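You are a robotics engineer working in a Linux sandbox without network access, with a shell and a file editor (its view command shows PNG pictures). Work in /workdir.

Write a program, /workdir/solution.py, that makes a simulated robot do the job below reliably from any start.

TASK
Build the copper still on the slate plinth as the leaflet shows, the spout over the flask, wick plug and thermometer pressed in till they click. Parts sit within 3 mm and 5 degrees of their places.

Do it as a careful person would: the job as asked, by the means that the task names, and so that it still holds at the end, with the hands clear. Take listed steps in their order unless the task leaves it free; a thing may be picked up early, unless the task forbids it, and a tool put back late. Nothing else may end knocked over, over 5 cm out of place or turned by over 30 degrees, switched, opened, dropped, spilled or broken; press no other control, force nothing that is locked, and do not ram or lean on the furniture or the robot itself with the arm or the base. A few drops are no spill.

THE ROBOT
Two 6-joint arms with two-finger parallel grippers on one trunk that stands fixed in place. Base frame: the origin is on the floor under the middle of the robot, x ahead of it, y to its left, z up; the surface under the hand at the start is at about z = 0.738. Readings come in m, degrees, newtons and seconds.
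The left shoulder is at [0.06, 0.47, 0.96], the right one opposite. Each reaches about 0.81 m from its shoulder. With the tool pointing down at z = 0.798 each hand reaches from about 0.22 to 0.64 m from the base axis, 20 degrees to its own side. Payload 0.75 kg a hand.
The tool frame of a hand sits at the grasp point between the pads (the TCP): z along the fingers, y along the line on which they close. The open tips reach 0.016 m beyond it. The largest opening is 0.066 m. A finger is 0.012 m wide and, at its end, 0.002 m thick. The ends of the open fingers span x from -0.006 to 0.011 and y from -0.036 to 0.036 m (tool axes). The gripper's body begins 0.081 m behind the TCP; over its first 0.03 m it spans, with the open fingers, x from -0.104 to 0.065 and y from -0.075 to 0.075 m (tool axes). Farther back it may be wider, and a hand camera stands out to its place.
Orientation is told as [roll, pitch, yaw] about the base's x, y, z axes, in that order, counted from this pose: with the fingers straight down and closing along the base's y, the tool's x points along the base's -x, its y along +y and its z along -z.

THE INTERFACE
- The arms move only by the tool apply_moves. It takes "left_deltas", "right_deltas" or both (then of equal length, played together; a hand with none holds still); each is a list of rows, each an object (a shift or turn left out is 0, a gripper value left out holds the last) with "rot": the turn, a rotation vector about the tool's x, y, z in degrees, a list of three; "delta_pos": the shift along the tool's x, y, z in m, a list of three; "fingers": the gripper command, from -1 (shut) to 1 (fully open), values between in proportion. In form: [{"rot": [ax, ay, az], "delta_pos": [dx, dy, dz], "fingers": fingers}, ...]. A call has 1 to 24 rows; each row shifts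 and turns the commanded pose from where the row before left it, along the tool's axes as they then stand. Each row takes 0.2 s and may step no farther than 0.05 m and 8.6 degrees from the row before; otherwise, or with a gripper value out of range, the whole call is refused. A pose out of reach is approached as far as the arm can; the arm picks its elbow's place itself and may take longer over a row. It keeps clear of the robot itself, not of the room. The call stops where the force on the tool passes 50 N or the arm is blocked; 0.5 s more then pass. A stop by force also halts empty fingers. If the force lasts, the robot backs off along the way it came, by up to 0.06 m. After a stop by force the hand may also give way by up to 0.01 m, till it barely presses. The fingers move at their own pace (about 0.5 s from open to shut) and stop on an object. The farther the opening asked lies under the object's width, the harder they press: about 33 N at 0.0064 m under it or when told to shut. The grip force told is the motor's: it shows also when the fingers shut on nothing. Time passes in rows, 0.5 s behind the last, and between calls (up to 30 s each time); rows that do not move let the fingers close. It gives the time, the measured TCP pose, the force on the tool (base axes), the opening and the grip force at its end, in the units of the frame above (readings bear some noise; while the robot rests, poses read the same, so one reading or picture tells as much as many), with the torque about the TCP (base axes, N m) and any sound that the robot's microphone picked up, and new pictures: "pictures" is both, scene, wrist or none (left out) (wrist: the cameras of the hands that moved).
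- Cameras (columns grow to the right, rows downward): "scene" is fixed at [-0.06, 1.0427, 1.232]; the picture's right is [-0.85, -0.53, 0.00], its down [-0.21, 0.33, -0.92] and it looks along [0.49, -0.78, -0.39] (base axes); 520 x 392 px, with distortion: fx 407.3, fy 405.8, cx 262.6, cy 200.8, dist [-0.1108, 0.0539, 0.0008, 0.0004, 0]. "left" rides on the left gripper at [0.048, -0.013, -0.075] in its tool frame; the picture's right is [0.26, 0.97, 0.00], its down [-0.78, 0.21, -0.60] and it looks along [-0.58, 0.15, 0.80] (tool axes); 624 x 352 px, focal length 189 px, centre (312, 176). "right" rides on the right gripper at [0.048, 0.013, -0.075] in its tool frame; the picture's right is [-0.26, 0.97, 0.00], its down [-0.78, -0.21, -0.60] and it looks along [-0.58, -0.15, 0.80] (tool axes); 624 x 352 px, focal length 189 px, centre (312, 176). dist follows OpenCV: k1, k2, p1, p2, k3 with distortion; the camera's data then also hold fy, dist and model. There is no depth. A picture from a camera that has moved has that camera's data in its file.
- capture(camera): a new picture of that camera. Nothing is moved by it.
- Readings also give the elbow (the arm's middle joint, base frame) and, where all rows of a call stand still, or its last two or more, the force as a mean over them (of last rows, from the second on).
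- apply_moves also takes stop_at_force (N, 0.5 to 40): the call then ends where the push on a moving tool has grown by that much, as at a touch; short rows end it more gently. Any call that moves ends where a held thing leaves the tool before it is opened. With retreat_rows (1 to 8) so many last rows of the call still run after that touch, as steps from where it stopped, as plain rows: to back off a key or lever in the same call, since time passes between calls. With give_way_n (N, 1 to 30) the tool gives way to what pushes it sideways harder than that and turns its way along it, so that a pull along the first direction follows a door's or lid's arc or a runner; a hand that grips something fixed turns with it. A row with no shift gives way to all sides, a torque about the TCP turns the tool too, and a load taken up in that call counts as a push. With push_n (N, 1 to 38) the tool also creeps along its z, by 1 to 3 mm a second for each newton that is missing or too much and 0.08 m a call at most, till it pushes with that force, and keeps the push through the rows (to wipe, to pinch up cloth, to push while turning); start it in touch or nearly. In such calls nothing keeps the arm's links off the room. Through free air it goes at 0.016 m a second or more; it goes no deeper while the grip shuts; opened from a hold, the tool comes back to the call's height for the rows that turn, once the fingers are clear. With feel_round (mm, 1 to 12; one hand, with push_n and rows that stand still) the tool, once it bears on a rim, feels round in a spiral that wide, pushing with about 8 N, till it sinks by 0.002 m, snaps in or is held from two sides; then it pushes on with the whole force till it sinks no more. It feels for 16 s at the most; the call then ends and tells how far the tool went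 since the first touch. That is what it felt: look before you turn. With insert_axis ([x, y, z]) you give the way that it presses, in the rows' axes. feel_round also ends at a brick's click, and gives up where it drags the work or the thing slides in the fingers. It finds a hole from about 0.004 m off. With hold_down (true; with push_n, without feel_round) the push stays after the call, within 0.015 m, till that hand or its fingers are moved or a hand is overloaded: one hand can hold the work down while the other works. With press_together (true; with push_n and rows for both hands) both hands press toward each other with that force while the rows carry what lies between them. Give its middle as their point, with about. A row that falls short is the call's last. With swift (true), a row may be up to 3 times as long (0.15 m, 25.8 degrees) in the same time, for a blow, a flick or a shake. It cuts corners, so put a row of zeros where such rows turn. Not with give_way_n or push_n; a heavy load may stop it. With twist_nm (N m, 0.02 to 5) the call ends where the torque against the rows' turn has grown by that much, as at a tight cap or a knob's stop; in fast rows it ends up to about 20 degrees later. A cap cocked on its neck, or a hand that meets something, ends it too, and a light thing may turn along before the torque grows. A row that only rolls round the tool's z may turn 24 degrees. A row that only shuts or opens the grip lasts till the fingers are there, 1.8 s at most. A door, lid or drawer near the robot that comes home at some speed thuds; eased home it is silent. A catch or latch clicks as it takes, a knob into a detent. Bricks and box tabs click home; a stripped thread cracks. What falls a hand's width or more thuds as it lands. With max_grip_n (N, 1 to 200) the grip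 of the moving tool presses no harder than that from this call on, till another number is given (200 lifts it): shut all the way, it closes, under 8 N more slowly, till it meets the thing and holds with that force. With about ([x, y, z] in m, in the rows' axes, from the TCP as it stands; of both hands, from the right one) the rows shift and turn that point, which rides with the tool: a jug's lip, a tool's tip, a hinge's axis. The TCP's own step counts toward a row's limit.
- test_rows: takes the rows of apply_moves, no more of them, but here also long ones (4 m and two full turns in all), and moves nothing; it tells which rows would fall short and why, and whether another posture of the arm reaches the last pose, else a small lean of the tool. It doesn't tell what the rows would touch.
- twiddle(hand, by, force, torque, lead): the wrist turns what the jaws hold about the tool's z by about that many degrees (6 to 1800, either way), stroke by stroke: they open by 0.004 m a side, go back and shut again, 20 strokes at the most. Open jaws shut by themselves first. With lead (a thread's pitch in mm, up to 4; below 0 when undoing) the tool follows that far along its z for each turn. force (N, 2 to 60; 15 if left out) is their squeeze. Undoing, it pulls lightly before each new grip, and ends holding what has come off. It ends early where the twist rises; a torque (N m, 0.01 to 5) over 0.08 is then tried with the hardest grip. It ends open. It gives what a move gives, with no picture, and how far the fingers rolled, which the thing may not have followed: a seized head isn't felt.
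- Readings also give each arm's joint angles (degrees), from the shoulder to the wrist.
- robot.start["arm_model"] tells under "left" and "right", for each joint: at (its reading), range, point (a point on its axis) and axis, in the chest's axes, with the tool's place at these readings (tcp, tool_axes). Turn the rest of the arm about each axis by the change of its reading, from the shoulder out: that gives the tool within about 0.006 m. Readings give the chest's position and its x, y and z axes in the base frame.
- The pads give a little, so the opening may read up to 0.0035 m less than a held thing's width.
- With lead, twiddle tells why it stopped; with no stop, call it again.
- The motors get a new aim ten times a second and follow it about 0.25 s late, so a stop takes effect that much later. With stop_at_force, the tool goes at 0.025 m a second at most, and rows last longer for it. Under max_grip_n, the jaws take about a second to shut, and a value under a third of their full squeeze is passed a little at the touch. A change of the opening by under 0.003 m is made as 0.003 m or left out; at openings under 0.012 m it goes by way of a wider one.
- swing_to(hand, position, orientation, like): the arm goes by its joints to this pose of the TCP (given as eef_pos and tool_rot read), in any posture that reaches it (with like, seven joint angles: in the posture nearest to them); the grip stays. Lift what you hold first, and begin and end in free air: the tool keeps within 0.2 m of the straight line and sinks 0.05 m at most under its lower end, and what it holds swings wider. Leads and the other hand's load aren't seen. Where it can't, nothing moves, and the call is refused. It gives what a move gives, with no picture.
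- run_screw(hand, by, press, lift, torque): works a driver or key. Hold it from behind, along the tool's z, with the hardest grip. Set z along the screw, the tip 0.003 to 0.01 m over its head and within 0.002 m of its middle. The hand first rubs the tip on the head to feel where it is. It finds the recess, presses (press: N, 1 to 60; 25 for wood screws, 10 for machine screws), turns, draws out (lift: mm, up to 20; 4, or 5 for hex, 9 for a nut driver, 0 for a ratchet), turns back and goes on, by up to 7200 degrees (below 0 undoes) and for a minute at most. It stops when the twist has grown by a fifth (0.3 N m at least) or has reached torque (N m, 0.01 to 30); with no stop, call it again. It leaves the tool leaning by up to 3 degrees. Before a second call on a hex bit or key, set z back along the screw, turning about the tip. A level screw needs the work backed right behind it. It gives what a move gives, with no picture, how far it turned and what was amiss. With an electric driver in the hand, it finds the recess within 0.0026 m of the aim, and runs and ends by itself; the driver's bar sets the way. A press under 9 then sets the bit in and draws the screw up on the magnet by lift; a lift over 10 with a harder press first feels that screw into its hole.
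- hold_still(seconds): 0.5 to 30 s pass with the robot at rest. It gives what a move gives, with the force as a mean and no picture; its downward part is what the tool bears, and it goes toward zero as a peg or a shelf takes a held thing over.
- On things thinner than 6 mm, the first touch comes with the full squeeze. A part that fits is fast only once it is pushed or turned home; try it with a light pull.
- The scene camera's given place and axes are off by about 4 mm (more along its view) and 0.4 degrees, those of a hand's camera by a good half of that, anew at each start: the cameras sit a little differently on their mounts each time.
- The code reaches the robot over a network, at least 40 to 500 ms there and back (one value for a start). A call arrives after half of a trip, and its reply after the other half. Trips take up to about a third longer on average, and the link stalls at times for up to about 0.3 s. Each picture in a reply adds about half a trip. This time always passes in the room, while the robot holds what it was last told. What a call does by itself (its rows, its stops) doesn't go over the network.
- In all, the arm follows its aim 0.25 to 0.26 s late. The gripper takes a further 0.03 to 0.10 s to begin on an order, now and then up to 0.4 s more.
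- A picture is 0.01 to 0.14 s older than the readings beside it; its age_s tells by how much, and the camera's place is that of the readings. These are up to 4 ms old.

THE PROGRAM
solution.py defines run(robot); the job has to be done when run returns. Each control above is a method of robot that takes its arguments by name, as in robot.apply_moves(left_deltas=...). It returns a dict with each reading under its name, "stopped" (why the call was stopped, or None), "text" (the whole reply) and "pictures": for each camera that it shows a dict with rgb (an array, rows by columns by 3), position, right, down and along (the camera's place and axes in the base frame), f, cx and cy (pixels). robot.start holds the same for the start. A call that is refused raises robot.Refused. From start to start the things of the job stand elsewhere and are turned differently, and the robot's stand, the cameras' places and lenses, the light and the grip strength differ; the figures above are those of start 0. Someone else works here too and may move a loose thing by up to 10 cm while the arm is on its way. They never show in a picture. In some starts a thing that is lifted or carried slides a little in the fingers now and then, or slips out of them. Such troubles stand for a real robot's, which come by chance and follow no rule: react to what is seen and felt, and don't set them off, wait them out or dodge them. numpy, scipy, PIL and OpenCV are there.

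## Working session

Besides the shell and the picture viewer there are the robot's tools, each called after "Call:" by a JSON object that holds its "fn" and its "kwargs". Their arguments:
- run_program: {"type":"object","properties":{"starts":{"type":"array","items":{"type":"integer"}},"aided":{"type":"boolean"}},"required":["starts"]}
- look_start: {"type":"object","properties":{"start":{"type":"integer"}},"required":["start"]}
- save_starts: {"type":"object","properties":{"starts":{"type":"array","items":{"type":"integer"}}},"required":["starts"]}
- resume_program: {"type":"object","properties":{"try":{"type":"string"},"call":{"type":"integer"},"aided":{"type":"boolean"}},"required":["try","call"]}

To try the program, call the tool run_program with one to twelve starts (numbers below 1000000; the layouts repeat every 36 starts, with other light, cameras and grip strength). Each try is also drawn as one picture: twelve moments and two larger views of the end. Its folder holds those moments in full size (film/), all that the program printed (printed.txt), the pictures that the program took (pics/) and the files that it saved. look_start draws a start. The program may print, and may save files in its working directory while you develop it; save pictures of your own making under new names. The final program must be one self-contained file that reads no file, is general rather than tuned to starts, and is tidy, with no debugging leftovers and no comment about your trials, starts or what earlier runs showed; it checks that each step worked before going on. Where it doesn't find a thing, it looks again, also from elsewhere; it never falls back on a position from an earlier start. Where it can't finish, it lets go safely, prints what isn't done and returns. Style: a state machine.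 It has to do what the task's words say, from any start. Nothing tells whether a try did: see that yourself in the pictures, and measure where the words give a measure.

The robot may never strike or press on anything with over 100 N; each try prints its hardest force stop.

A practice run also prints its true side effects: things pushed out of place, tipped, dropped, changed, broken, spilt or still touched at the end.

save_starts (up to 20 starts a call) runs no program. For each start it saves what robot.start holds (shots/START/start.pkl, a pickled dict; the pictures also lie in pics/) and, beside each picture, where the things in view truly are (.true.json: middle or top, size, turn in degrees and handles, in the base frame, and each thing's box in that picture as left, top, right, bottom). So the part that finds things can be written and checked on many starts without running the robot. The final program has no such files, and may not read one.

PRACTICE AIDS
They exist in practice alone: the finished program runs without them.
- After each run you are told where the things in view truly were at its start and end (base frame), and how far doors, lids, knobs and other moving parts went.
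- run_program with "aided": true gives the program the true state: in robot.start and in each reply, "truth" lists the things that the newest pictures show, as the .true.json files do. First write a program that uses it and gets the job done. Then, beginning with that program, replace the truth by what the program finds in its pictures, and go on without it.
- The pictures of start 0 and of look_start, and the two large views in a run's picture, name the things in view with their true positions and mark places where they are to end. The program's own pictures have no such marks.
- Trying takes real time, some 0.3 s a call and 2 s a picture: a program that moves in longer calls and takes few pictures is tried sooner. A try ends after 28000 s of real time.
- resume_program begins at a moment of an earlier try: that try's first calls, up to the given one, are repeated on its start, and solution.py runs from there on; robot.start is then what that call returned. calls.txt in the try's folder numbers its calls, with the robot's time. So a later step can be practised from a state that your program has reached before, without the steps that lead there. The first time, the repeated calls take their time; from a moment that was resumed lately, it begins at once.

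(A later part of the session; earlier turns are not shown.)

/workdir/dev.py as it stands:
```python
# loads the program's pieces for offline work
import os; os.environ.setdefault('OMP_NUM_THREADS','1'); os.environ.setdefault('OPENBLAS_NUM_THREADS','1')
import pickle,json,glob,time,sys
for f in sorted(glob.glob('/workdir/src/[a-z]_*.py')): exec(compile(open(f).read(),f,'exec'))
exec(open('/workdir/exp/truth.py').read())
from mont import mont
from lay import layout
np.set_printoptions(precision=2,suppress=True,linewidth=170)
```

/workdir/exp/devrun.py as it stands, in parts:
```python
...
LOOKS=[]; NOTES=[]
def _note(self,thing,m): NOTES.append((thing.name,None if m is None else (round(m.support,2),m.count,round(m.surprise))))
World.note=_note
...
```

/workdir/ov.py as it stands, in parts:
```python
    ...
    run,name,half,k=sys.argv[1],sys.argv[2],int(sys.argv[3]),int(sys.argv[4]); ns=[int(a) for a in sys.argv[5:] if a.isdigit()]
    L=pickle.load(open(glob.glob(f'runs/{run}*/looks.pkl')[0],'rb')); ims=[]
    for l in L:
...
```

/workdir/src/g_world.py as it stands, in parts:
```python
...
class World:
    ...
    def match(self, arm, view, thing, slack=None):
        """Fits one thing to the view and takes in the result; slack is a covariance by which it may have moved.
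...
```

Call:
{"fn": "run_program", "kwargs": {"starts": [18,9], "aided": true}}

```text
start 18: the program ran to its end; ended at 1250 s after 908 calls; force stops 0; side effects: none; picture: runs/014_start18/film.png
truly, at the start (base frame, m): slate plinth middle [0.422, -0.092, 0.762], turned -90.0 degrees; brass burner middle [0.268, -0.19, 0.762], turned 80.0 degrees; black stove ring middle [0.444, 0.13, 0.777], turned -102.0 degrees; copper boiler middle [0.287, 0.166, 0.788], turned -172.0 degrees; brass sieve middle [0.245, 0.052, 0.766], turned -7.0 degrees; copper column middle [0.482, 0.218, 0.773], turned -177.0 degrees; onion dome middle [0.245, 0.344, 0.78], turned -85.0 degrees; wooden pillar middle [0.276, -0.289, 0.789], turned -145.0 degrees; copper cooler middle [0.262, -0.467, 0.79], turned 63.0 degrees; cooling coil middle [0.301, -0.026, 0.795], turned -105.0 degrees; receiving flask middle [0.393, -0.525, 0.779], turned -120.0 degrees; swan neck pipe middle [0.432, -0.377, 0.801], turned -90.0 degrees; wick plug middle [0.517, -0.262, 0.758], turned -90.0 degrees; round thermometer middle [0.549, -0.167, 0.762], turned 174.0 degrees; knurled spindle middle [0.372, 0.438, 0.799], turned -90.0 degrees; leaflet middle [0.643, 0.286, 0.881], turned -84.0 degrees
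truly, at the end (base frame, m): slate plinth middle [0.422, -0.092, 0.762], turned -90.0 degrees; brass burner middle [0.421, -0.007, 0.782], turned 18.0 degrees; black stove ring middle [0.422, -0.008, 0.797], turned -116.0 degrees; copper boiler middle [0.422, -0.008, 0.858], turned -171.0 degrees; copper column middle [0.422, -0.008, 0.913], turned 50.0 degrees; onion dome middle [0.421, -0.009, 0.96], turned 163.0 degrees; wooden pillar middle [0.422, -0.127, 0.809], turned -144.0 degrees; copper cooler middle [0.424, -0.15, 0.884], turned -89.0 degrees; cooling coil middle [0.422, -0.128, 0.9], turned -127.0 degrees; receiving flask middle [0.423, -0.199, 0.799], turned -75.0 degrees; swan neck pipe middle [0.422, -0.068, 0.979], turned -89.0 degrees; round thermometer middle [0.421, -0.009, 1.021], turned -159.0 degrees; knurled spindle middle [0.372, 0.438, 0.799], turned -90.0 degrees; black hand wheel middle [0.287, 0.444, 0.764], turned -90.0 degrees; brass spacer middle [0.372, 0.513, 0.779], turned -90.0 degrees; black thumb nut middle [0.287, 0.522, 0.765], turned -90.0 degrees
l 888 t=1221 real=1150
   push 889 [0.4 0.3 0.1] [-0.2  0.1 -0. ] lead [-0.1 -0.3 -0.2  0.1  0.5  0.1] tau [ 0.4  2.2  2.5 -0.   1.3 -0. ] F [3.4 3.4 4.4]
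   push 890 [2.  1.6 0.1] [ 0.  -0.3 -0.1] lead [-0.   0.3 -0.2 -0.2  0.4  0.2] tau [-0.3  0.2 -0.4 -0.  -0.4  0. ] F [-2.2 -1.9 -0.4]
   push 891 [ 2.5  3.  -0.2] [ 0.4 -0.5 -0. ] lead [-0.   1.  -0.1 -0.3  0.1  0.1] tau [-0.2  1.6  1.2 -0.2  0.3  0. ] F [0.3 0.7 3. ]
   push 892 [1.5 2.2 1.3] [ 0.4 -0.3  0. ] lead [ 0.   1.4 -0.1 -0.3  0.2  0.1] tau [ 0.1  4.1  2.1 -0.2  0.  -0. ] F [-1.5 -2.2  6.7]
   push 893 [0.3 1.4 4.3] [ 0.5 -0.4  0.1] lead [ 0.   1.6  0.1 -0.4  0.3  0. ] tau [-0.5  4.6  2.7 -0.3  0.3  0. ] F [-1.5 -0.4  8. ]
   push 894 [-0.   1.2  4.5] [ 0.5 -0.3  0.1] lead [ 0.1  1.8  0.7 -0.3  0.1 -0. ] tau [-0.2  7.2  4.5 -0.4  0.7  0. ] F [-0.7 -0.5 12.5]
   push 895 [-0.6  0.5  5.4] [ 0.4 -0.1  0.1] lead [ 0.1  2.1  1.1 -0.2  0.2 -0.1] tau [-0.5 10.1  6.2 -0.6  1.  -0. ] F [-1.8 -0.9 17.1]
   push 896 [-0.4  0.7  5.8] [ 0.3 -0.1  0.1] lead [ 0.1  2.4  1.5 -0.2  0.3 -0.2] tau [ 0.7 12.   8.2 -0.3  1.9  0. ] F [ 2.2  0.9 21.3]
   push 897 [-0.1  0.5  6.6] [ 0.3 -0.1 -0.1] lead [ 0.1  2.7  1.9 -0.3  0.3 -0.1] tau [ 0.6 12.4  8.  -0.3  1.7  0. ] F [ 0.7 -0.8 21.2]
  SOUND 898 ['heard: snap']
   push 898 [-0.4  0.6 10.3] [ 0.5 -0.2 -0.1] lead [ 0.1  2.8  2.  -0.3  0.6  0.1] tau [ 0.5 14.8 10.3 -0.5  2.5  0. ] F [ 3.   2.3 26.5]
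   push 899 [-0.4  0.6 10.3] [ 0.3 -0.1 -0.1] lead [ 0.1  3.1  2.5 -0.3  0.6  0.1] tau [ 0.1 17.9 12.8 -0.6  3.4  0.1] F [ 4.2  4.9 32.2]
   push 900 [-0.4  0.6 10.4] [ 0.3 -0.1 -0. ] lead [ 0.2  3.5  2.8 -0.4  0.7  0.2] tau [ 0.5 18.8 13.2 -0.5  3.4  0.1] F [ 3.8  3.5 33.4]
   push 901 [-0.5  0.5 10.5] [0. 0. 0.] lead [ 0.2  4.   2.9 -0.5  1.1  0.2] tau [ 0.7 22.5 16.5 -0.7  4.7  0.1] F [ 6.9  6.7 40.5]
release thermometer call 901 t=1236 real=1197
check thermometer call 904 t=1241 real=1208
   look 905 r 0.1s ther(np.float64(0.47),93,6) pipe(np.float64(0.51),106,7) | err vs pipe [ 0.2  1.  -1.7] tilt 0.3/[1]
   look 906 l 0.2s coil(np.float64(0.15),53,0) ther(np.float64(0.44),58,9) pipe(np.float64(0.46),46,3) | err vs pipe [ 0.2  0.6 -1.1] tilt 0.2/[1]
   true seat [ 0.5  0.  69.5] model [ 0.   0.  68.1]
choose thermometer call 906 t=1241 real=1210
finish  call 906 t=1241 real=1210
   travel l 1 -> [ -1. -45. 125.  -2.  71.   1.] off [-0.6 -0.3 -0.3 -1.6  0.6  1.2]
   travel r 1 -> [ -2. -47. 125.   2.  70.  -2.] off [-2.1 -1.8 -0.1  2.5 -0.2 -2. ]
The still is built.

start 9: the program ran to its end; ended at 308 s after 274 calls; force stops 0; side effects: none; picture: runs/014_start9/film.png
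truly, at the start (base frame, m): slate plinth middle [0.593, -0.145, 0.754], turned -47.0 degrees; brass burner middle [0.405, 0.312, 0.755], turned -95.0 degrees; black stove ring middle [0.552, 0.12, 0.77], turned -118.0 degrees; copper boiler middle [0.557, 0.266, 0.781], turned 14.0 degrees; brass sieve middle [0.387, -0.078, 0.758], turned 178.0 degrees; copper column middle [0.413, 0.137, 0.766], turned -119.0 degrees; onion dome middle [0.338, 0.038, 0.773], turned 25.0 degrees; wooden pillar middle [0.358, -0.375, 0.782], turned 145.0 degrees; copper cooler middle [0.336, -0.465, 0.782], turned -4.0 degrees; cooling coil middle [0.311, -0.214, 0.788], turned -50.0 degrees; receiving flask middle [0.377, -0.301, 0.772], turned -94.0 degrees; swan neck pipe middle [0.538, -0.406, 0.793], turned -96.0 degrees; wick plug middle [0.601, -0.362, 0.75], turned 154.0 degrees; round thermometer middle [0.582, -0.426, 0.754], turned -163.0 degrees; pipe holder middle [0.513, -0.404, 0.774], turned -96.0 degrees; knurled spindle middle [0.502, 0.418, 0.791], turned -96.0 degrees
truly, at the end (base frame, m): slate plinth middle [0.594, -0.144, 0.754], turned -46.0 degrees; brass burner middle [0.535, -0.083, 0.775], turned 137.0 degrees; black stove ring middle [0.552, 0.12, 0.77], turned -118.0 degrees; copper boiler middle [0.557, 0.266, 0.781], turned 14.0 degrees; brass sieve middle [0.387, -0.078, 0.758], turned 178.0 degrees; copper column middle [0.413, 0.137, 0.766], turned -119.0 degrees; onion dome middle [0.338, 0.038, 0.773], turned 25.0 degrees; wooden pillar middle [0.617, -0.169, 0.802], turned -149.0 degrees; copper cooler middle [0.336, -0.465, 0.782], turned -4.0 degrees; cooling coil middle [0.311, -0.214, 0.788], turned -50.0 degrees; receiving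 flask middle [0.669, -0.222, 0.792], turned 174.0 degrees; swan neck pipe middle [0.538, -0.406, 0.793], turned -96.0 degrees; black hand wheel middle [0.418, 0.433, 0.757], turned -96.0 degrees; black thumb nut middle [0.425, 0.511, 0.758], turned -96.0 degrees; knurled spindle middle [0.502, 0.418, 0.791], turned -96.0 degrees; black thumb nut middle [0.432, 0.575, 0.758], turned -96.0 degrees
 1.8] behind 4.4 F [1.3 1.3 0.2]
   lowered to 1.8
release pillar call 235 t=261 real=222
check pillar call 238 t=264 real=224
   look 239 r 0.2s plin(np.float64(0.75),497,5) pill(np.float64(0.64),258,0) | err vs plin [ 1.2 -0.4 -0.5] tilt 0.2/[0]
   look 240 l 0.1s plin(np.float64(0.51),437,3) pill(np.float64(0.43),198,2) | err vs plin [ 1.2 -0.4 -0.6] tilt 0.3/[0]
   true seat [34.  -0.8 20.5] model [35.2  0.  20. ]
choose pillar call 240 t=264 real=226
approach wick call 240 t=264 real=227 right final=False cost=8.3 q=[10. 59. 51.  4. 75. 37.]
   travel l 1 -> [  1. -45. 125.  -1.  70.   1.] off [ 0.8  0.2 -0.4 -0.8  0.3  0.6]
   travel r 2 -> [10. 55. 50.  4. 79. 37.] off [ 0.  -0.4 -0.2  0.4 -0.1 -0.4]
   look 246 r 0.2s wick(np.float64(0.4),95,2) | err vs plin [0.9 1.  0.6] tilt 90.2/[90]
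grasp wick call 246 t=278 real=234
   look 248 r 0.1s wick(np.float64(0.46),102,3) | err vs plin [0.8 0.9 0.4] tilt 89.9/[90]
   settle 2x [ 0.   0.4 -0.7] [0.2 0.2 0.2]
   settle 2x [-0.   0.5  0.3] [ 0.2  0.2 -0.1]
lift wick call 254 t=286 real=240
   look 256 r 0.2s wick(np.float64(0.48),81,3) | err vs plin [-23.6   8.   -0.4] tilt 89.9/[90]
carry wick call 256 t=288 real=242
   travel r 2 -> [63. 34. 90.  5. 58. 60.] off [ 0.3 -0.1 -0.8 -1.   0.3  0.6]
   look 259 r 0.2s burn(np.float64(0.4),91,1) wick(np.float64(0.4),80,1) | err vs burn [-0.4 -5.6  2.2] tilt 88.4/[89]
set_down wick call 259 t=292 real=246
   settle 2x [-0.2  0.5  0.6] [ 0.1 -0.4 -0.4]
   line 263 at [ 5.1 -1.4  1.1] behind 1.2 F [1.2 1.5 1.8]
   line 264 at [ 1.3 -2.  -4.2] behind -1.1 F [-1.  -2.4  1.9]
   line 265 at [ 0.3  1.7 -4.8] behind 1.5 F [-0.1  0.7  0.8]
   line 266 at [ 0.4  1.9 -6.3] behind 3.2 F [ 0.1 -0.1 10.5]
   line 267 at [ 0.3  2.  -6.2] behind 5.3 F [-0.7 -2.2 10. ]
   lowered to -6.2
release wick call 267 t=302 real=253
  SOUND 269 ['heard: thud']
check wick call 270 t=305 real=255
   look 271 r 0.1s wick(np.float64(0.13),98,4) burn(np.float64(0.42),28,3) | err vs burn [ 40.9 -16.1 691. ] tilt 90.0/[90]
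   stray [ 9.8 -1.   1.3] 10.664896301952156
   true seat [-265.4 -214.7 -706. ] model [ 0.  0. 20.]
choose wick call 271 t=305 real=256
approach wick call 271 t=305 real=256 right final=True cost=5.1 q=[54. 47. 81. 24. 68. 48.]
   travel r 1 -> [55. 42. 81. 24. 71. 50.] off [ 0.2 -0.6  0.5  0.3 -0.7  0.1]
   look 274 r 0.1s wick(np.float64(0.19),85,5) | err vs plin [ 51.3 -16.  692.2] tilt 80.7/[90]
TROUBLE the wick is not where it was
recover wick call 274 t=308 real=259
```

```bash
cd /workdir && sed -i 's/(round(m.support,2),m.count,round(m.surprise))/(round(float(m.support),2),m.count,round(m.surprise))/' exp/devrun.py && grep -E "^approach|lowered|true seat|stray|SOUND|TROUBLE|STOPPED" runs/014_start18/printed.txt | cut -c1-150; grep -E "^approach|lowered|true seat|stray|SOUND|TROUBLE|STOPPED" runs/014_start9/printed.txt | cut -c1-150
```

```text
approach burner call 44 t=57 real=41 right final=True cost=1.6 q=[ 46.  28. 113.  14.  51.  36.]
   lowered to 0.6
   true seat [-85.   -1.   19.5] model [-85.2   0.   20. ]
approach flask call 90 t=117 real=94 right final=True cost=0.8 q=[-10.  16. 122.  -0.  42.   5.]
   lowered to -0.3
   true seat [107.    1.   19.5] model [108.2   0.   20. ]
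approach pillar call 129 t=174 real=142 right final=True cost=1.0 q=[ 39.   5. 134.  -0.  41.  -5.]
   lowered to 3.8
   lowered to 4.8
   lowered to -0.0
   true seat [35.  -0.  19.5] model [35.2  0.  20. ]
approach wick call 194 t=262 real=215 right final=True cost=7.7 q=[ 37.  64.  50. -32.  92. -48.]
   lowered to 6.6
   lowered to 6.6
   lowered to 8.4
   lowered to 6.5
   lowered to 6.3
   lowered to 6.4
   lowered to 6.5
   lowered to 6.4
   lowered to 6.5
   lowered to 5.7
   stray [-2.3  1.   5.6] 2.9433183045367866
   true seat [-2. -6. 28.] model [ 0.  0. 20.]
approach wick call 354 t=467 real=414 left final=True cost=1.9 q=[-54.  49.  61.   4.  56. -11.]
   lowered to 5.5
  SOUND 404 ['heard: snap']
   true seat [ 0.  0. 20.] model [ 0.  0. 20.]
approach stove call 414 t=547 real=482 left final=True cost=2.5 q=[-41.  36.  88.  -2.  43.   5.]
   lowered to 0.7
   true seat [-85.   -1.   19.5] model [-85.2   0.   20. ]
approach boiler call 455 t=602 real=526 left final=True cost=1.7 q=[-52.  14. 122.  -3.  32.  10.]
   lowered to -1.9
   true seat [-1.  0. 50.] model [ 0.  0. 52.]
approach sieve call 502 t=669 real=583 right final=True cost=1.3 q=[ 69.  45.  75.   6.  49. -24.]
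   lowered to 20.1
   lowered to 0.8
   true seat [ 0.   1.  60.5] model [ 0.  0. 60.]
approach column call 565 t=753 real=659 left final=True cost=1.9 q=[-35.  49.  68.  10.  75.  37.]
   lowered to 9.8
   lowered to 0.4
   true seat [ 0.  1. 70.] model [ 0.   0.  70.4]
approach dome call 627 t=839 real=735 left final=True cost=2.2 q=[-47.  16. 129.  15.  63.  18.]
   lowered to -0.0
   true seat [ 0.  0. 40.] model [ 0.   0.  41.8]
approach cooler call 676 t=912 real=808 right final=True cost=3.6 q=[ -8.   4. 142.   2.  49.   3.]
   lowered to 0.2
   true seat [-0.5  0.6 74.5] model [ 0.  0. 74.]
approach coil call 717 t=979 real=866 right final=True cost=0.6 q=[61. 37. 77.  0. 66.  1.]
   lowered to -1.4
   true seat [-0.5 -1.6 10.5] model [ 0.   0.  12.8]
approach pipe call 765 t=1051 real=942 right final=True cost=1.9 q=[ 11.  16. 118.  34.  41. -89.]
   lowered to 10.2
   lowered to 10.3
   lowered to 0.5
   true seat [ 0.5 -1.  10. ] model [ 0.  0. 10.]
approach thermometer call 834 t=1144 real=1034 right final=True cost=1.6 q=[ 29.  44.  82.  13.  32. -25.]
   lowered to 12.1
   lowered to 8.8
  SOUND 898 ['heard: snap']
   true seat [ 0.5  0.  69.5] model [ 0.   0.  68.1]
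approach burner call 44 t=42 real=38 left final=False cost=3.4 q=[-32.  33. 105.  13.  54.  35.]
   lowered to 0.5
   true seat [-213.7  -20.9    0.5] model [-85.2   0.   20. ]
approach burner call 69 t=72 real=63 right final=True cost=1.2 q=[52. 56. 57.  1. 55. -9.]
   lowered to 5.8
   lowered to 7.7
   lowered to 0.7
   true seat [-84.9  -0.1  20.5] model [-85.2   0.   20. ]
approach flask call 145 t=154 real=131 right final=True cost=2.1 q=[ 16.  32. 102.  23.  69.  34.]
   lowered to -0.6
   true seat [108.2  -0.2  20.5] model [108.2   0.   20. ]
approach pillar call 194 t=210 real=180 right final=True cost=2.0 q=[ 35.  21. 118. -28.  62. -38.]
   lowered to 1.8
   true seat [34.  -0.8 20.5] model [35.2  0.  20. ]
approach wick call 240 t=264 real=227 right final=False cost=8.3 q=[10. 59. 51.  4. 75. 37.]
   lowered to -6.2
  SOUND 269 ['heard: thud']
   stray [ 9.8 -1.   1.3] 10.664896301952156
   true seat [-265.4 -214.7 -706. ] model [ 0.  0. 20.]
approach wick call 271 t=305 real=256 right final=True cost=5.1 q=[54. 47. 81. 24. 68. 48.]
TROUBLE the wick is not where it was
```

View /workdir/runs/014_start18/film.png

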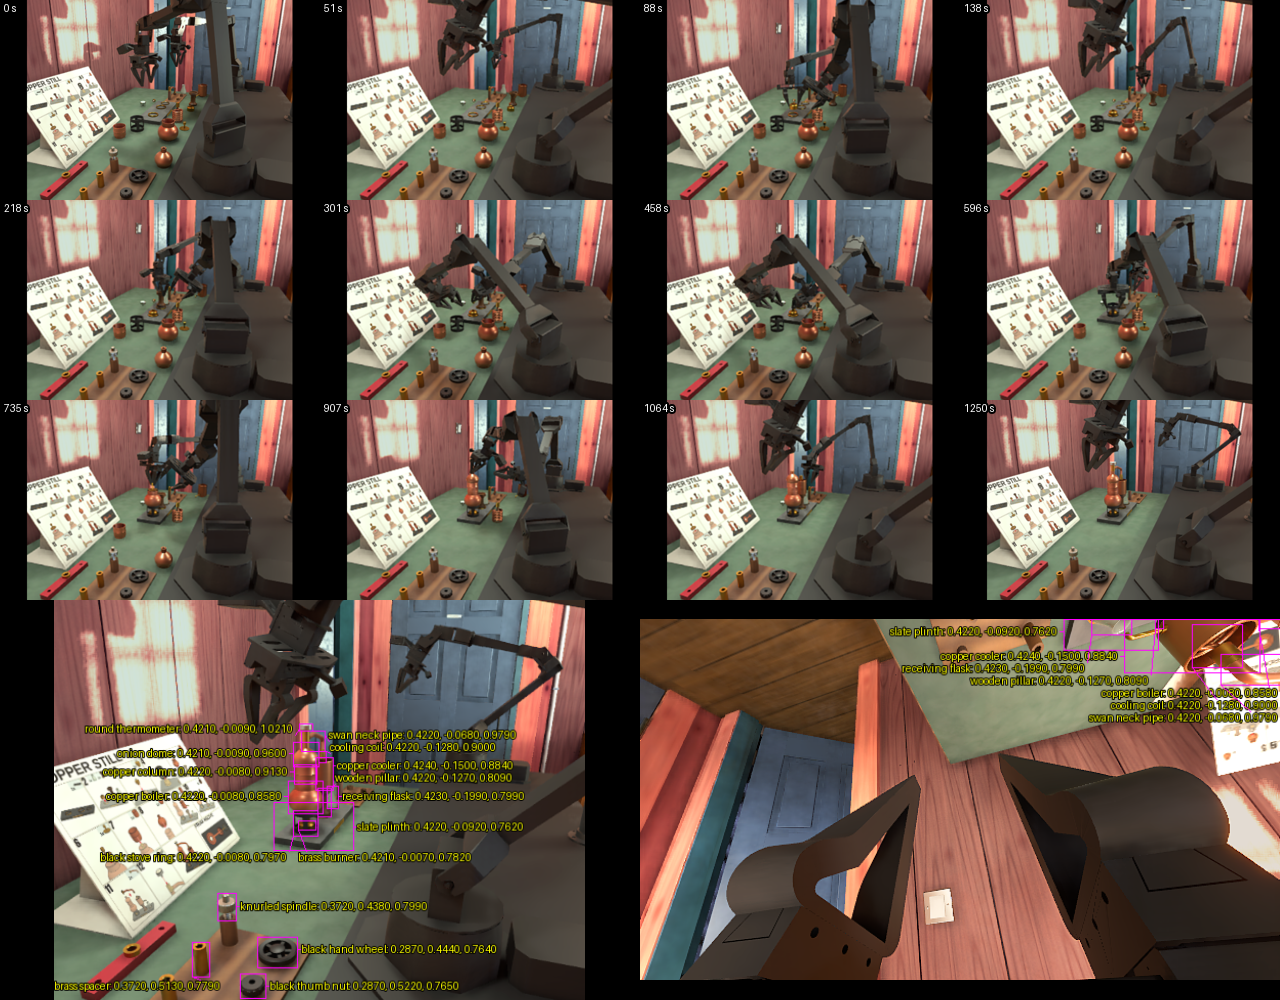

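```bash
cd /workdir && sed 's/np.float64(\([0-9.]*\))/\1/g' runs/014_start18/printed.txt > /tmp/p.txt; awk '/^approach wick call 194/,/^approach stove/' /tmp/p.txt | grep -v "^   look.* l " | cut -c1-175 | awk 'NR<45 || NR>128'
```

```text
approach wick call 194 t=262 real=215 right final=True cost=7.7 q=[ 37.  64.  50. -32.  92. -48.]
   travel l 1 -> [  0. -45. 125.  -2.  70.   2.] off [ 0.2  0.4 -0.1 -2.4 -0.1  2. ]
   travel r 2 -> [ 37.  60.  51. -32.  96. -50.] off [-0.1  0.  -0.8  0.7  0.6 -0.2]
   look 199 r 0.2s wick(0.43,80,1) | err vs plin [ 1.4 -0.8 -0.6] tilt 87.0/[90]
grasp wick call 199 t=275 real=222
   look 201 r 0.1s wick(0.44,86,2) | err vs plin [ 1.4 -0.7 -0.6] tilt 87.1/[90]
   settle 3x [0.7 0.8 1.8] [ 0.4 -0.1 -0.1]
   settle 2x [0.  0.  0.9] [ 0.3  0.3 -0.4]
lift wick call 208 t=287 real=229
   look 210 r 0.1s wick(0.51,64,1) | err vs plin [-11.9 -15.3  -0. ] tilt 87.3/[90]
carry wick call 210 t=289 real=231
   travel r 2 -> [ 66.  49.  64. -50.  68. 101.] off [ 0.1 -0.7  0.6  0.   0.1 -0.4]
   look 213 r 0.2s burn(0.52,243,3) wick(0.48,67,2) flas(0.26,63,0) | err vs burn [ 2.8 -0.9 -0.3] tilt 1.1/[3]
align wick call 213 t=296 real=238
   travel l 1 -> [-27.  53.  58. -47.  84.  81.] off [ 0.5 -0.1  0.   1.2  0.6 -1. ]
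   settle 1x [0.4 0.4 1.6] [-0.2 -0.4 -0. ]
   look 218 r 0.2s burn(0.59,204,5) wick(0.5,68,0) | err vs burn [ 2.9 -1.5 -0.5] tilt 1.2/[5]
insert wick call 219 t=304 real=250
   look 221 r 0.2s burn(0.57,199,3) wick(0.51,66,0) | err vs burn [ 2.6 -1.7 -1.2] tilt 0.4/[4]
   settle 4x [-0.5 -0.1  0.1] [-0.2 -0.7  0.1]
   line 227 at [0.7 1.1 9.2] behind 2.0 F [0.5 1.6 1.7]
   line 228 at [0.2 0.9 7.5] behind 2.3 F [-0.3  1.3  2.2]
   line 229 at [0.3 0.8 6.6] behind 3.3 F [-2.2 -3.1  4.9]
   line 230 at [0.6 1.2 6.6] behind 5.4 F [-4.2 -8.2  7.1]
   lowered to 6.6
insert wick call 231 t=320 real=266
   look 233 r 0.2s burn(0.53,184,5) wick(0.52,68,1) | err vs burn [ 3.1 -0.2 -1. ] tilt 0.7/[4]
   settle 8x [0.2 0.4 1.7] [ 0.1 -0.4 -0.1]
   line 243 at [0.6 1.7 8.9] behind 3.3 F [-1.7 -3.   1.6]
   line 244 at [0.5 0.4 6.6] behind 3.0 F [-1.9 -6.5  2.6]
   line 245 at [0.8 0.6 6.6] behind 4.9 F [-4.7 -8.1  6.5]
   lowered to 6.6
insert wick call 246 t=338 real=285
   look 248 r 0.2s burn(0.61,195,5) wick(0.55,69,0) | err vs burn [ 3.2 -0.1 -0.9] tilt 0.6/[4]
   settle 4x [-0.   0.6  1.2] [ 0.  -0.2  0. ]
   line 254 at [-0.5  1.9  9.5] behind 3.4 F [-1.  -2.6  0.9]
   line 255 at [1.2 1.7 8.4] behind 4.3 F [-1.6 -2.2  1.4]
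   lowered to 8.4
insert wick call 256 t=351 real=298
   look 258 r 0.2s burn(0.57,179,5) wick(0.55,68,0) | err vs burn [ 4.  -1.  -1.1] tilt 0.4/[3]
   settle 3x [-0.1  0.6  1.1] [0.4 0.8 0. ]
   line 263 at [ 0.2 -2.3  7.3] behind 1.1 F [-2.7 -5.4  1.7]
   line 264 at [ 1.1 -0.1  6.5] behind 3.5 F [-3.1 -6.4  4.3]
   line 265 at [1.3 0.2 6.5] behind 5.5 F [-3.3 -7.2  6.2]
   line 397 at [ 0.6 -2.   5.5] behind 5.1 F [-2.4  3.   7.1]
   lowered to 5.5
press wick call 397 t=528 real=457
   push 398 [ 0.1 -0.1  0.5] [ 0. -0.  0.] lead [ 0.   1.   0.7 -0.2 -0.5 -0. ] tau [-0.2  6.5  3.  -0.1 -0.1  0. ] F [-1.   1.8 11.6]
   push 399 [-0.1 -0.1  0.9] [-0.1 -0.1  0.1] lead [-0.   1.2  1.2 -0.1 -0.6 -0.2] tau [ 0.5  8.   2.7  0.  -1.  -0.1] F [-5.5  6.1 15.3]
   push 400 [-0.1 -0.3  1.9] [-0.1 -0.2  0. ] lead [-0.   1.4  1.6 -0.1 -0.6 -0.2] tau [ 0.2  9.4  5.  -0.   0.4 -0. ] F [-0.5  0.2 16. ]
   push 401 [-0.2 -0.1  2.8] [-0.  -0.1 -0.2] lead [-0.1  1.8  1.9 -0.1 -0.4 -0.1] tau [-0.  11.2  5.4 -0.   0.1  0. ] F [-2.2  3.  19.5]
   push 402 [-0.2 -0.2  3. ] [-0.  -0.1 -0.3] lead [-0.1  2.1  2.2 -0.1 -0.3  0.1] tau [ 0.1 12.6  6.  -0.1  0.1 -0. ] F [-2.8  3.4 21.9]
   push 403 [-0.2 -0.3  3.3] [-0.1 -0.  -0.2] lead [-0.1  2.5  2.5 -0.2 -0.2  0.2] tau [ 0.1 15.4  8.8 -0.   1.3  0.1] F [ 1.5 -2.3 25.2]
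  SOUND 404 ['heard: snap']
   push 404 [ 0.2 -0.9  6.7] [-0.2  0.1 -0.1] lead [-0.1  2.8  2.3 -0.4  0.4  0.4] tau [-0.2 15.3  9.  -0.2  1.8  0. ] F [ 1.8 -2.  24.3]
   push 405 [ 0.4 -1.1  6.8] [-0.2  0.  -0.1] lead [-0.   3.2  2.4 -0.6  0.4  0.5] tau [ 0.2 16.1  8.8 -0.1  1.3  0.1] F [-0.6  0.1 26.3]
   push 406 [ 0.6 -1.3  7. ] [-0.2 -0.1 -0. ] lead [-0.1  3.7  2.5 -0.5  0.4  0.4] tau [-0.2 18.5 10.1 -0.3  1.5 -0. ] F [ 0.3  0.3 30.3]
   push 407 [ 0.8 -1.3  7.1] [-0.2 -0.2 -0. ] lead [-0.1  4.2  2.6 -0.5  0.4  0.4] tau [ 0.2 18.   9.4 -0.2  0.9 -0. ] F [-1.9  1.9 30.3]
   push 408 [ 0.8 -1.4  7.2] [-0.2 -0.3  0. ] lead [-0.1  4.7  2.7 -0.4  0.4  0.3] tau [ 0.  22.  11.2 -0.2  0.9 -0. ] F [-2.3  3.  37.4]
   push 409 [ 0.8 -1.3  7.3] [-0.2 -0.2  0.1] lead [-0.1  5.2  2.8 -0.4  0.4  0.2] tau [ 0.2 23.6 12.1 -0.1  0.9  0. ] F [-2.5  2.8 40.2]
release wick call 409 t=541 real=475
check wick call 412 t=547 real=480
   look 414 r 0.2s burn(0.57,85,3) wick(0.48,41,2) | err vs burn [-0.4 -0.3 -0.2] tilt 0.2/[0]
   true seat [ 0.  0. 20.] model [ 0.  0. 20.]
choose wick call 414 t=547 real=482
approach stove call 414 t=547 real=482 left final=True cost=2.5 q=[-41.  36.  88.  -2.  43.   5.]
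```

```bash
cd /workdir && grep -E "look (19|20|21|22|23|38|39)[0-9] " /tmp/p.txt | cut -c1-150 | tail -22; sed -i 's#runs/{run}\*/looks.pkl#runs/{run}*/looks.pkl#' ov.py; python ov.py 014_start18 wick 40 5 199 201 210 213 221 222 234 391 both
```

```text
   look 193 r 0.2s plin(0.67,429,1) pill(0.67,287,3) | err vs plin [0.4 0.  0.4] tilt 0.3/[0]
   look 194 l 0.2s plin(0.4,529,1) pill(0.53,222,2) | err vs plin [ 0.4 -0.   0.4] tilt 0.3/[0]
   look 199 r 0.2s wick(0.43,80,1) | err vs plin [ 1.4 -0.8 -0.6] tilt 87.0/[90]
   look 201 r 0.1s wick(0.44,86,2) | err vs plin [ 1.4 -0.7 -0.6] tilt 87.1/[90]
   look 210 r 0.1s wick(0.51,64,1) | err vs plin [-11.9 -15.3  -0. ] tilt 87.3/[90]
   look 213 r 0.2s burn(0.52,243,3) wick(0.48,67,2) flas(0.26,63,0) | err vs burn [ 2.8 -0.9 -0.3] tilt 1.1/[3]
   look 215 l 0.2s burn(0.49,115,7) wickNone | err vs burn [ 2.8 -0.9 -0.3] tilt 1.1/[3]
   look 218 r 0.2s burn(0.59,204,5) wick(0.5,68,0) | err vs burn [ 2.9 -1.5 -0.5] tilt 1.2/[5]
   look 219 l 0.2s burn(0.5,118,4) | err vs burn [ 1.9 -1.5 -0.5] tilt 1.2/[5]
   look 221 r 0.2s burn(0.57,199,3) wick(0.51,66,0) | err vs burn [ 2.6 -1.7 -1.2] tilt 0.4/[4]
   look 222 l 0.2s burn(0.51,109,4) wick(0.17,18,0) | err vs burn [ 2.7 -1.7 -1.2] tilt 0.4/[4]
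   look 233 r 0.2s burn(0.53,184,5) wick(0.52,68,1) | err vs burn [ 3.1 -0.2 -1. ] tilt 0.7/[4]
   look 234 l 0.2s burn(0.52,104,3) | err vs burn [ 3.1 -0.2 -1. ] tilt 0.7/[4]
   look 380 l 0.2s burn(0.51,220,2) wick(0.52,66,4) | err vs plin [ 1.3 -0.2 -0.5] tilt 2.7/[1]
   look 382 l 0.2s burn(0.55,227,3) wick(0.63,67,1) | err vs burn [ 0.5  0.1 -1.6] tilt 0.4/[2]
   look 384 r 0.2s burn(0.6,112,1) | err vs burn [ 0.5  0.1 -1.7] tilt 0.4/[2]
   look 388 l 0.2s burn(0.5,223,4) wick(0.47,67,0) | err vs burn [ 0.1 -0.3 -0.8] tilt 0.6/[3]
   look 389 r 0.1s burn(0.55,103,1) | err vs burn [ 0.1 -0.3 -0.8] tilt 0.6/[3]
   look 391 l 0.1s burn(0.5,189,2) wick(0.46,65,1) | err vs burn [-0.4 -0.3 -1. ] tilt 0.6/[3]
   look 392 r 0.1s burn(0.53,93,1) | err vs burn [-0.4 -0.3 -1. ] tilt 0.6/[3]
```

View /workdir/v/o.png

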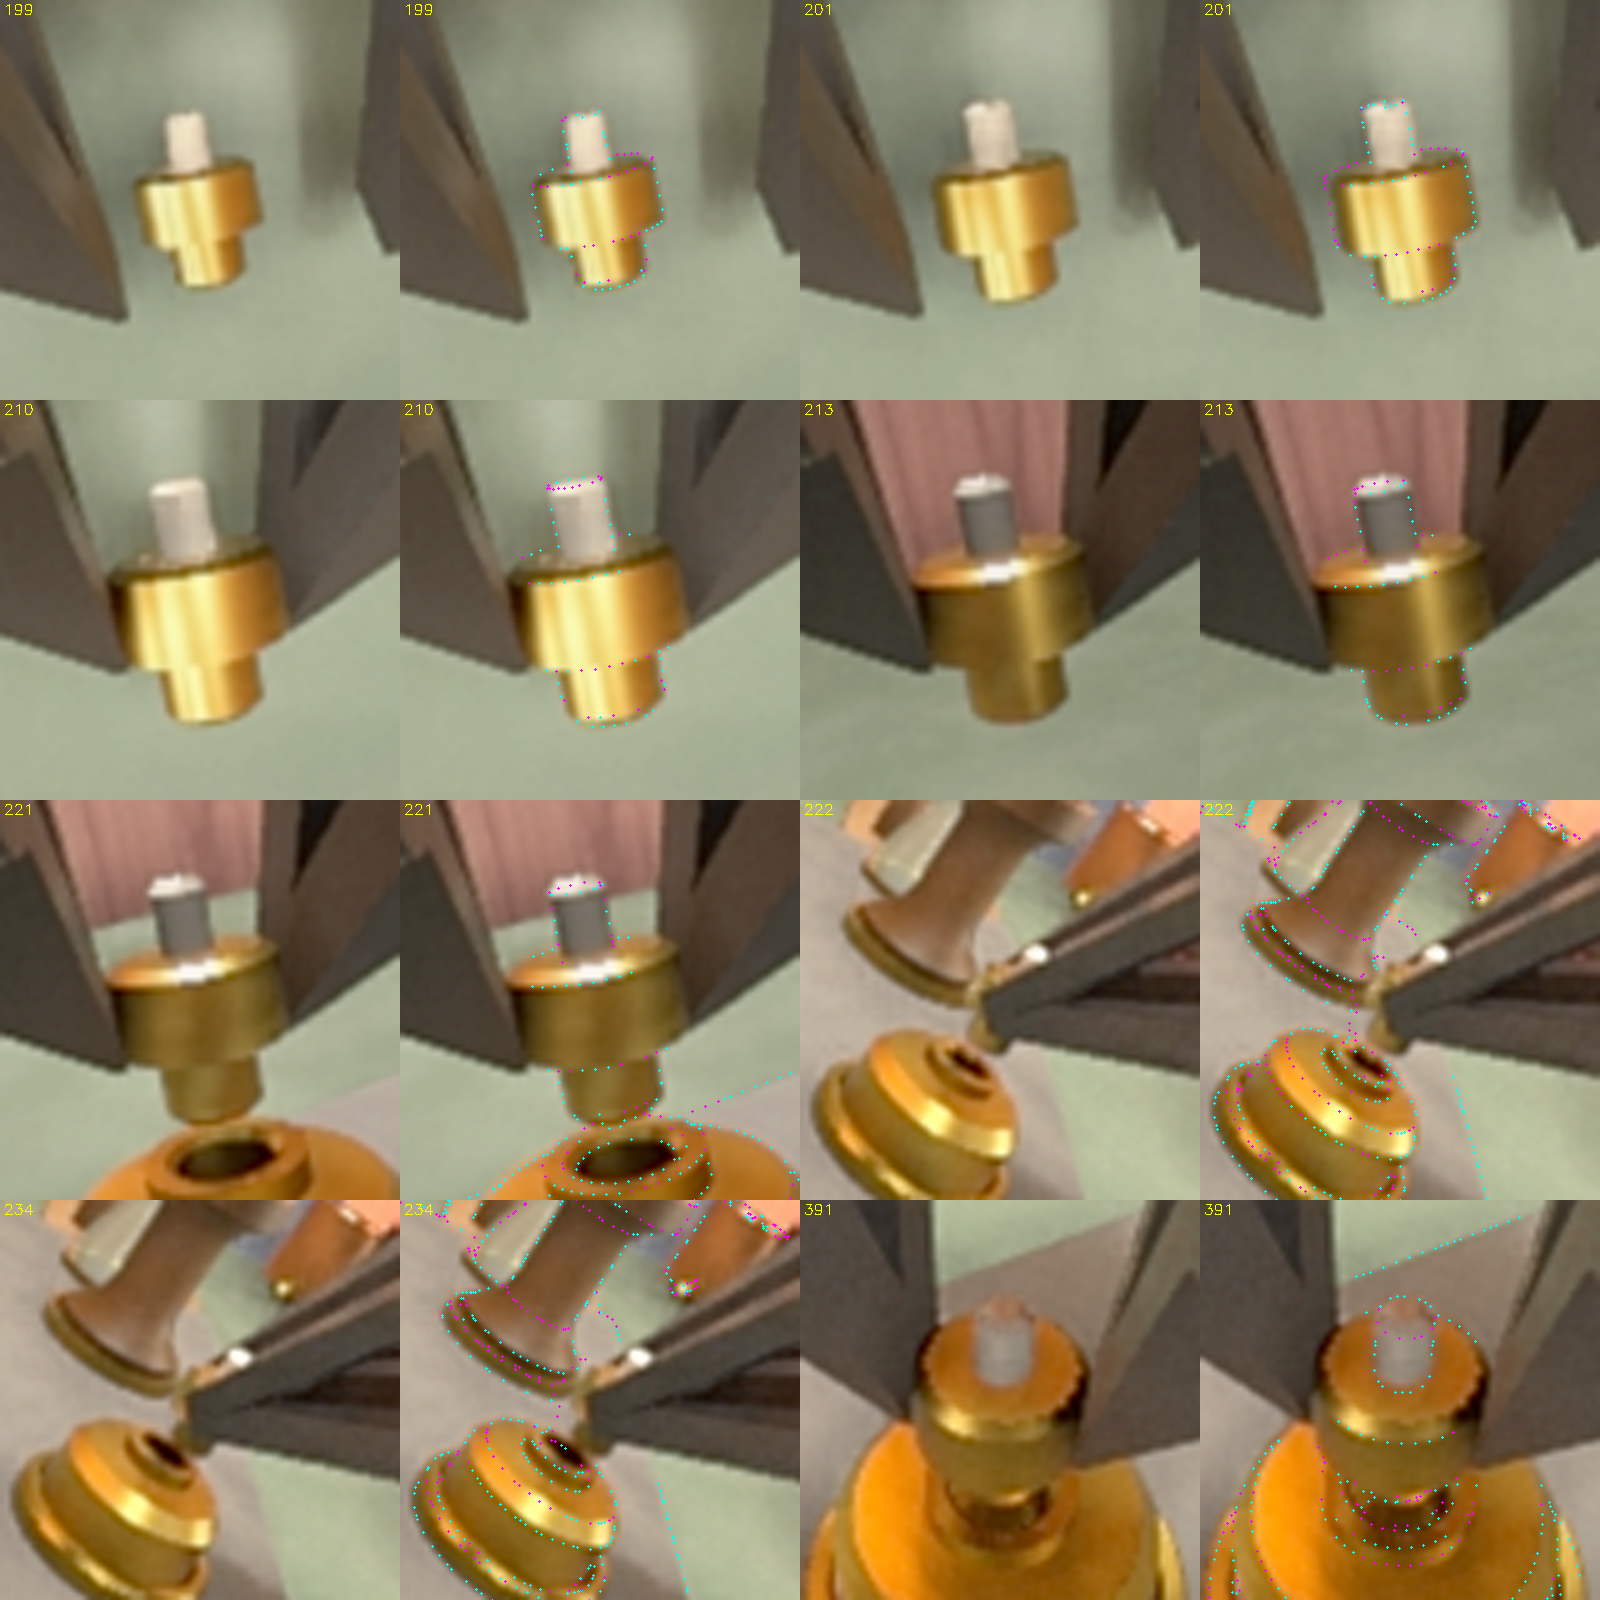

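```bash
cd /workdir && cat > low.py <<'EOF'
import sys,re,glob
for r in sys.argv[1:]:
  for f in sorted(glob.glob(f'runs/{r}*/printed.txt')):
    o='';part=''
    for l in open(f):
        if l.startswith(('insert','set_down')): part=l.split()[1][:6]
        m=re.match(r'\s+line \d+ at \[(.*?)\] behind (\S+) F \[(.*?)\]',l)
        if m:
            a=[float(x) for x in m[1].split()]; F=[float(x) for x in m[3].split()]
            o+=f' {a[2]:.1f}({(a[0]**2+a[1]**2)**.5:.1f}|b{float(m[2]):.0f} F{F[2]:.0f})'
        if 'lowered' in l: print(part,o[-170:]); o=''
EOF
python low.py 014 | grep -v wick
```

```text
burner  7.2(0.9|b1 F-3) 5.0(0.1|b2 F1) 2.9(0.3|b2 F0) 0.9(0.3|b2 F1) 0.7(0.8|b4 F2) 0.6(0.9|b6 F5)
flask  7.1(0.2|b-0 F1) 4.9(0.7|b1 F1) 1.0(1.5|b-0 F2) -0.1(0.7|b2 F7) -0.2(0.6|b4 F13) -0.3(0.6|b6 F17)
pillar  7.5(1.2|b0 F0) 5.8(2.7|b2 F2) 5.1(2.4|b3 F4) 3.9(1.3|b4 F6) 3.8(1.4|b6 F9)
pillar  7.7(2.7|b2 F1) 6.5(2.3|b3 F1) 4.9(1.9|b3 F4) 4.8(2.0|b5 F6)
pillar  5.8(1.4|b0 F1) 3.3(1.2|b1 F-1) 0.2(0.7|b1 F6) -0.0(1.2|b4 F12)
stove  4.8(1.0|b-2 F-0) 1.0(0.9|b-2 F-4) 0.4(0.4|b0 F6) 0.7(1.3|b4 F3) 0.7(1.5|b6 F5)
boiler  5.1(1.3|b2 F-1) 1.9(1.3|b2 F-2) -0.4(1.7|b2 F-2) -1.8(1.7|b3 F-3) -1.9(2.5|b5 F5)
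sieve  21.0(3.8|b2 F1) 20.3(2.6|b4 F2) 20.1(3.0|b6 F1)
sieve  21.1(1.3|b2 F0) 18.2(1.0|b1 F1) 15.2(0.9|b1 F1) 9.8(0.3|b2 F1) 7.8(0.4|b2 F2) 7.1(0.7|b4 F2) 5.0(0.9|b4 F1) 1.2(0.4|b2 F2) 0.9(0.6|b4 F1) 0.8(1.6|b6 F4)
column  10.7(2.8|b2 F2) 9.9(2.4|b3 F3) 9.8(2.5|b5 F3)
column  5.4(1.2|b-1 F-1) 0.2(0.5|b-3 F-1) 0.1(0.6|b-0 F-0) 0.2(0.2|b3 F3) 0.4(1.2|b5 F6)
dome  4.9(1.4|b-1 F-0) 1.2(1.6|b-2 F-3) 0.3(1.6|b1 F0) -0.2(0.9|b3 F3) -0.0(0.9|b5 F-1)
cooler  7.7(0.7|b1 F-1) 3.2(1.3|b-1 F-2) 1.3(2.0|b1 F-0) 0.4(1.6|b3 F5) 0.2(3.6|b5 F7)
coil  F0) 31.1(0.3|b2 F-1) 27.4(0.2|b0 F-0) 22.6(1.4|b2 F-0) 20.1(0.7|b2 F-1) 15.5(0.6|b-1 F-0) 9.1(0.4|b0 F0) 0.6(0.8|b-2 F1) 0.3(0.1|b1 F-0) -1.4(0.5|b3 F6) -1.4(1.6|b5 F11)
pipe  15.2(2.4|b4 F2) 13.2(1.9|b4 F1) 11.3(2.5|b4 F2) 10.2(2.9|b5 F2)
pipe  12.4(3.1|b2 F2) 12.5(3.3|b4 F2) 10.2(3.2|b4 F4) 10.3(3.4|b6 F5)
pipe  13.1(0.9|b1 F2) 8.5(0.1|b-1 F2) 7.2(1.3|b1 F3) 4.5(1.2|b2 F1) 0.3(0.6|b-0 F1) -0.0(1.3|b2 F2) 0.5(0.9|b5 F4)
thermo  12.3(1.8|b-2 F3) 12.3(1.8|b2 F8) 12.1(0.9|b3 F2) 12.1(0.9|b5 F2)
thermo  17.1(2.5|b3 F3) 13.3(1.6|b2 F2) 13.3(2.7|b3 F2) 10.7(2.3|b3 F6) 8.4(1.1|b3 F4) 8.8(3.0|b5 F3)
burner  0.7(0.5|b0 F4) 0.4(3.0|b3 F6) 0.5(3.8|b5 F12)
burner  8.8(2.6|b2 F1) 6.1(2.2|b2 F3) 5.8(1.7|b3 F2) 5.8(3.0|b5 F3)
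burner  7.8(0.1|b3 F2) 7.7(2.3|b5 F1)
burner  6.4(1.4|b2 F1) 5.7(0.5|b3 F2) 2.2(1.3|b2 F1) 0.8(1.8|b2 F2) 0.7(0.9|b4 F3)
flask  7.3(0.3|b2 F1) 5.9(0.8|b2 F1) 3.0(0.2|b2 F1) 3.2(1.3|b4 F1) -0.3(0.5|b2 F2) -0.6(2.0|b4 F2) -0.6(2.0|b6 F5)
pillar  8.8(1.2|b4 F1) 7.2(1.2|b4 F1) 4.9(1.4|b4 F2) 3.0(1.3|b4 F1) 1.8(1.3|b4 F0)
```

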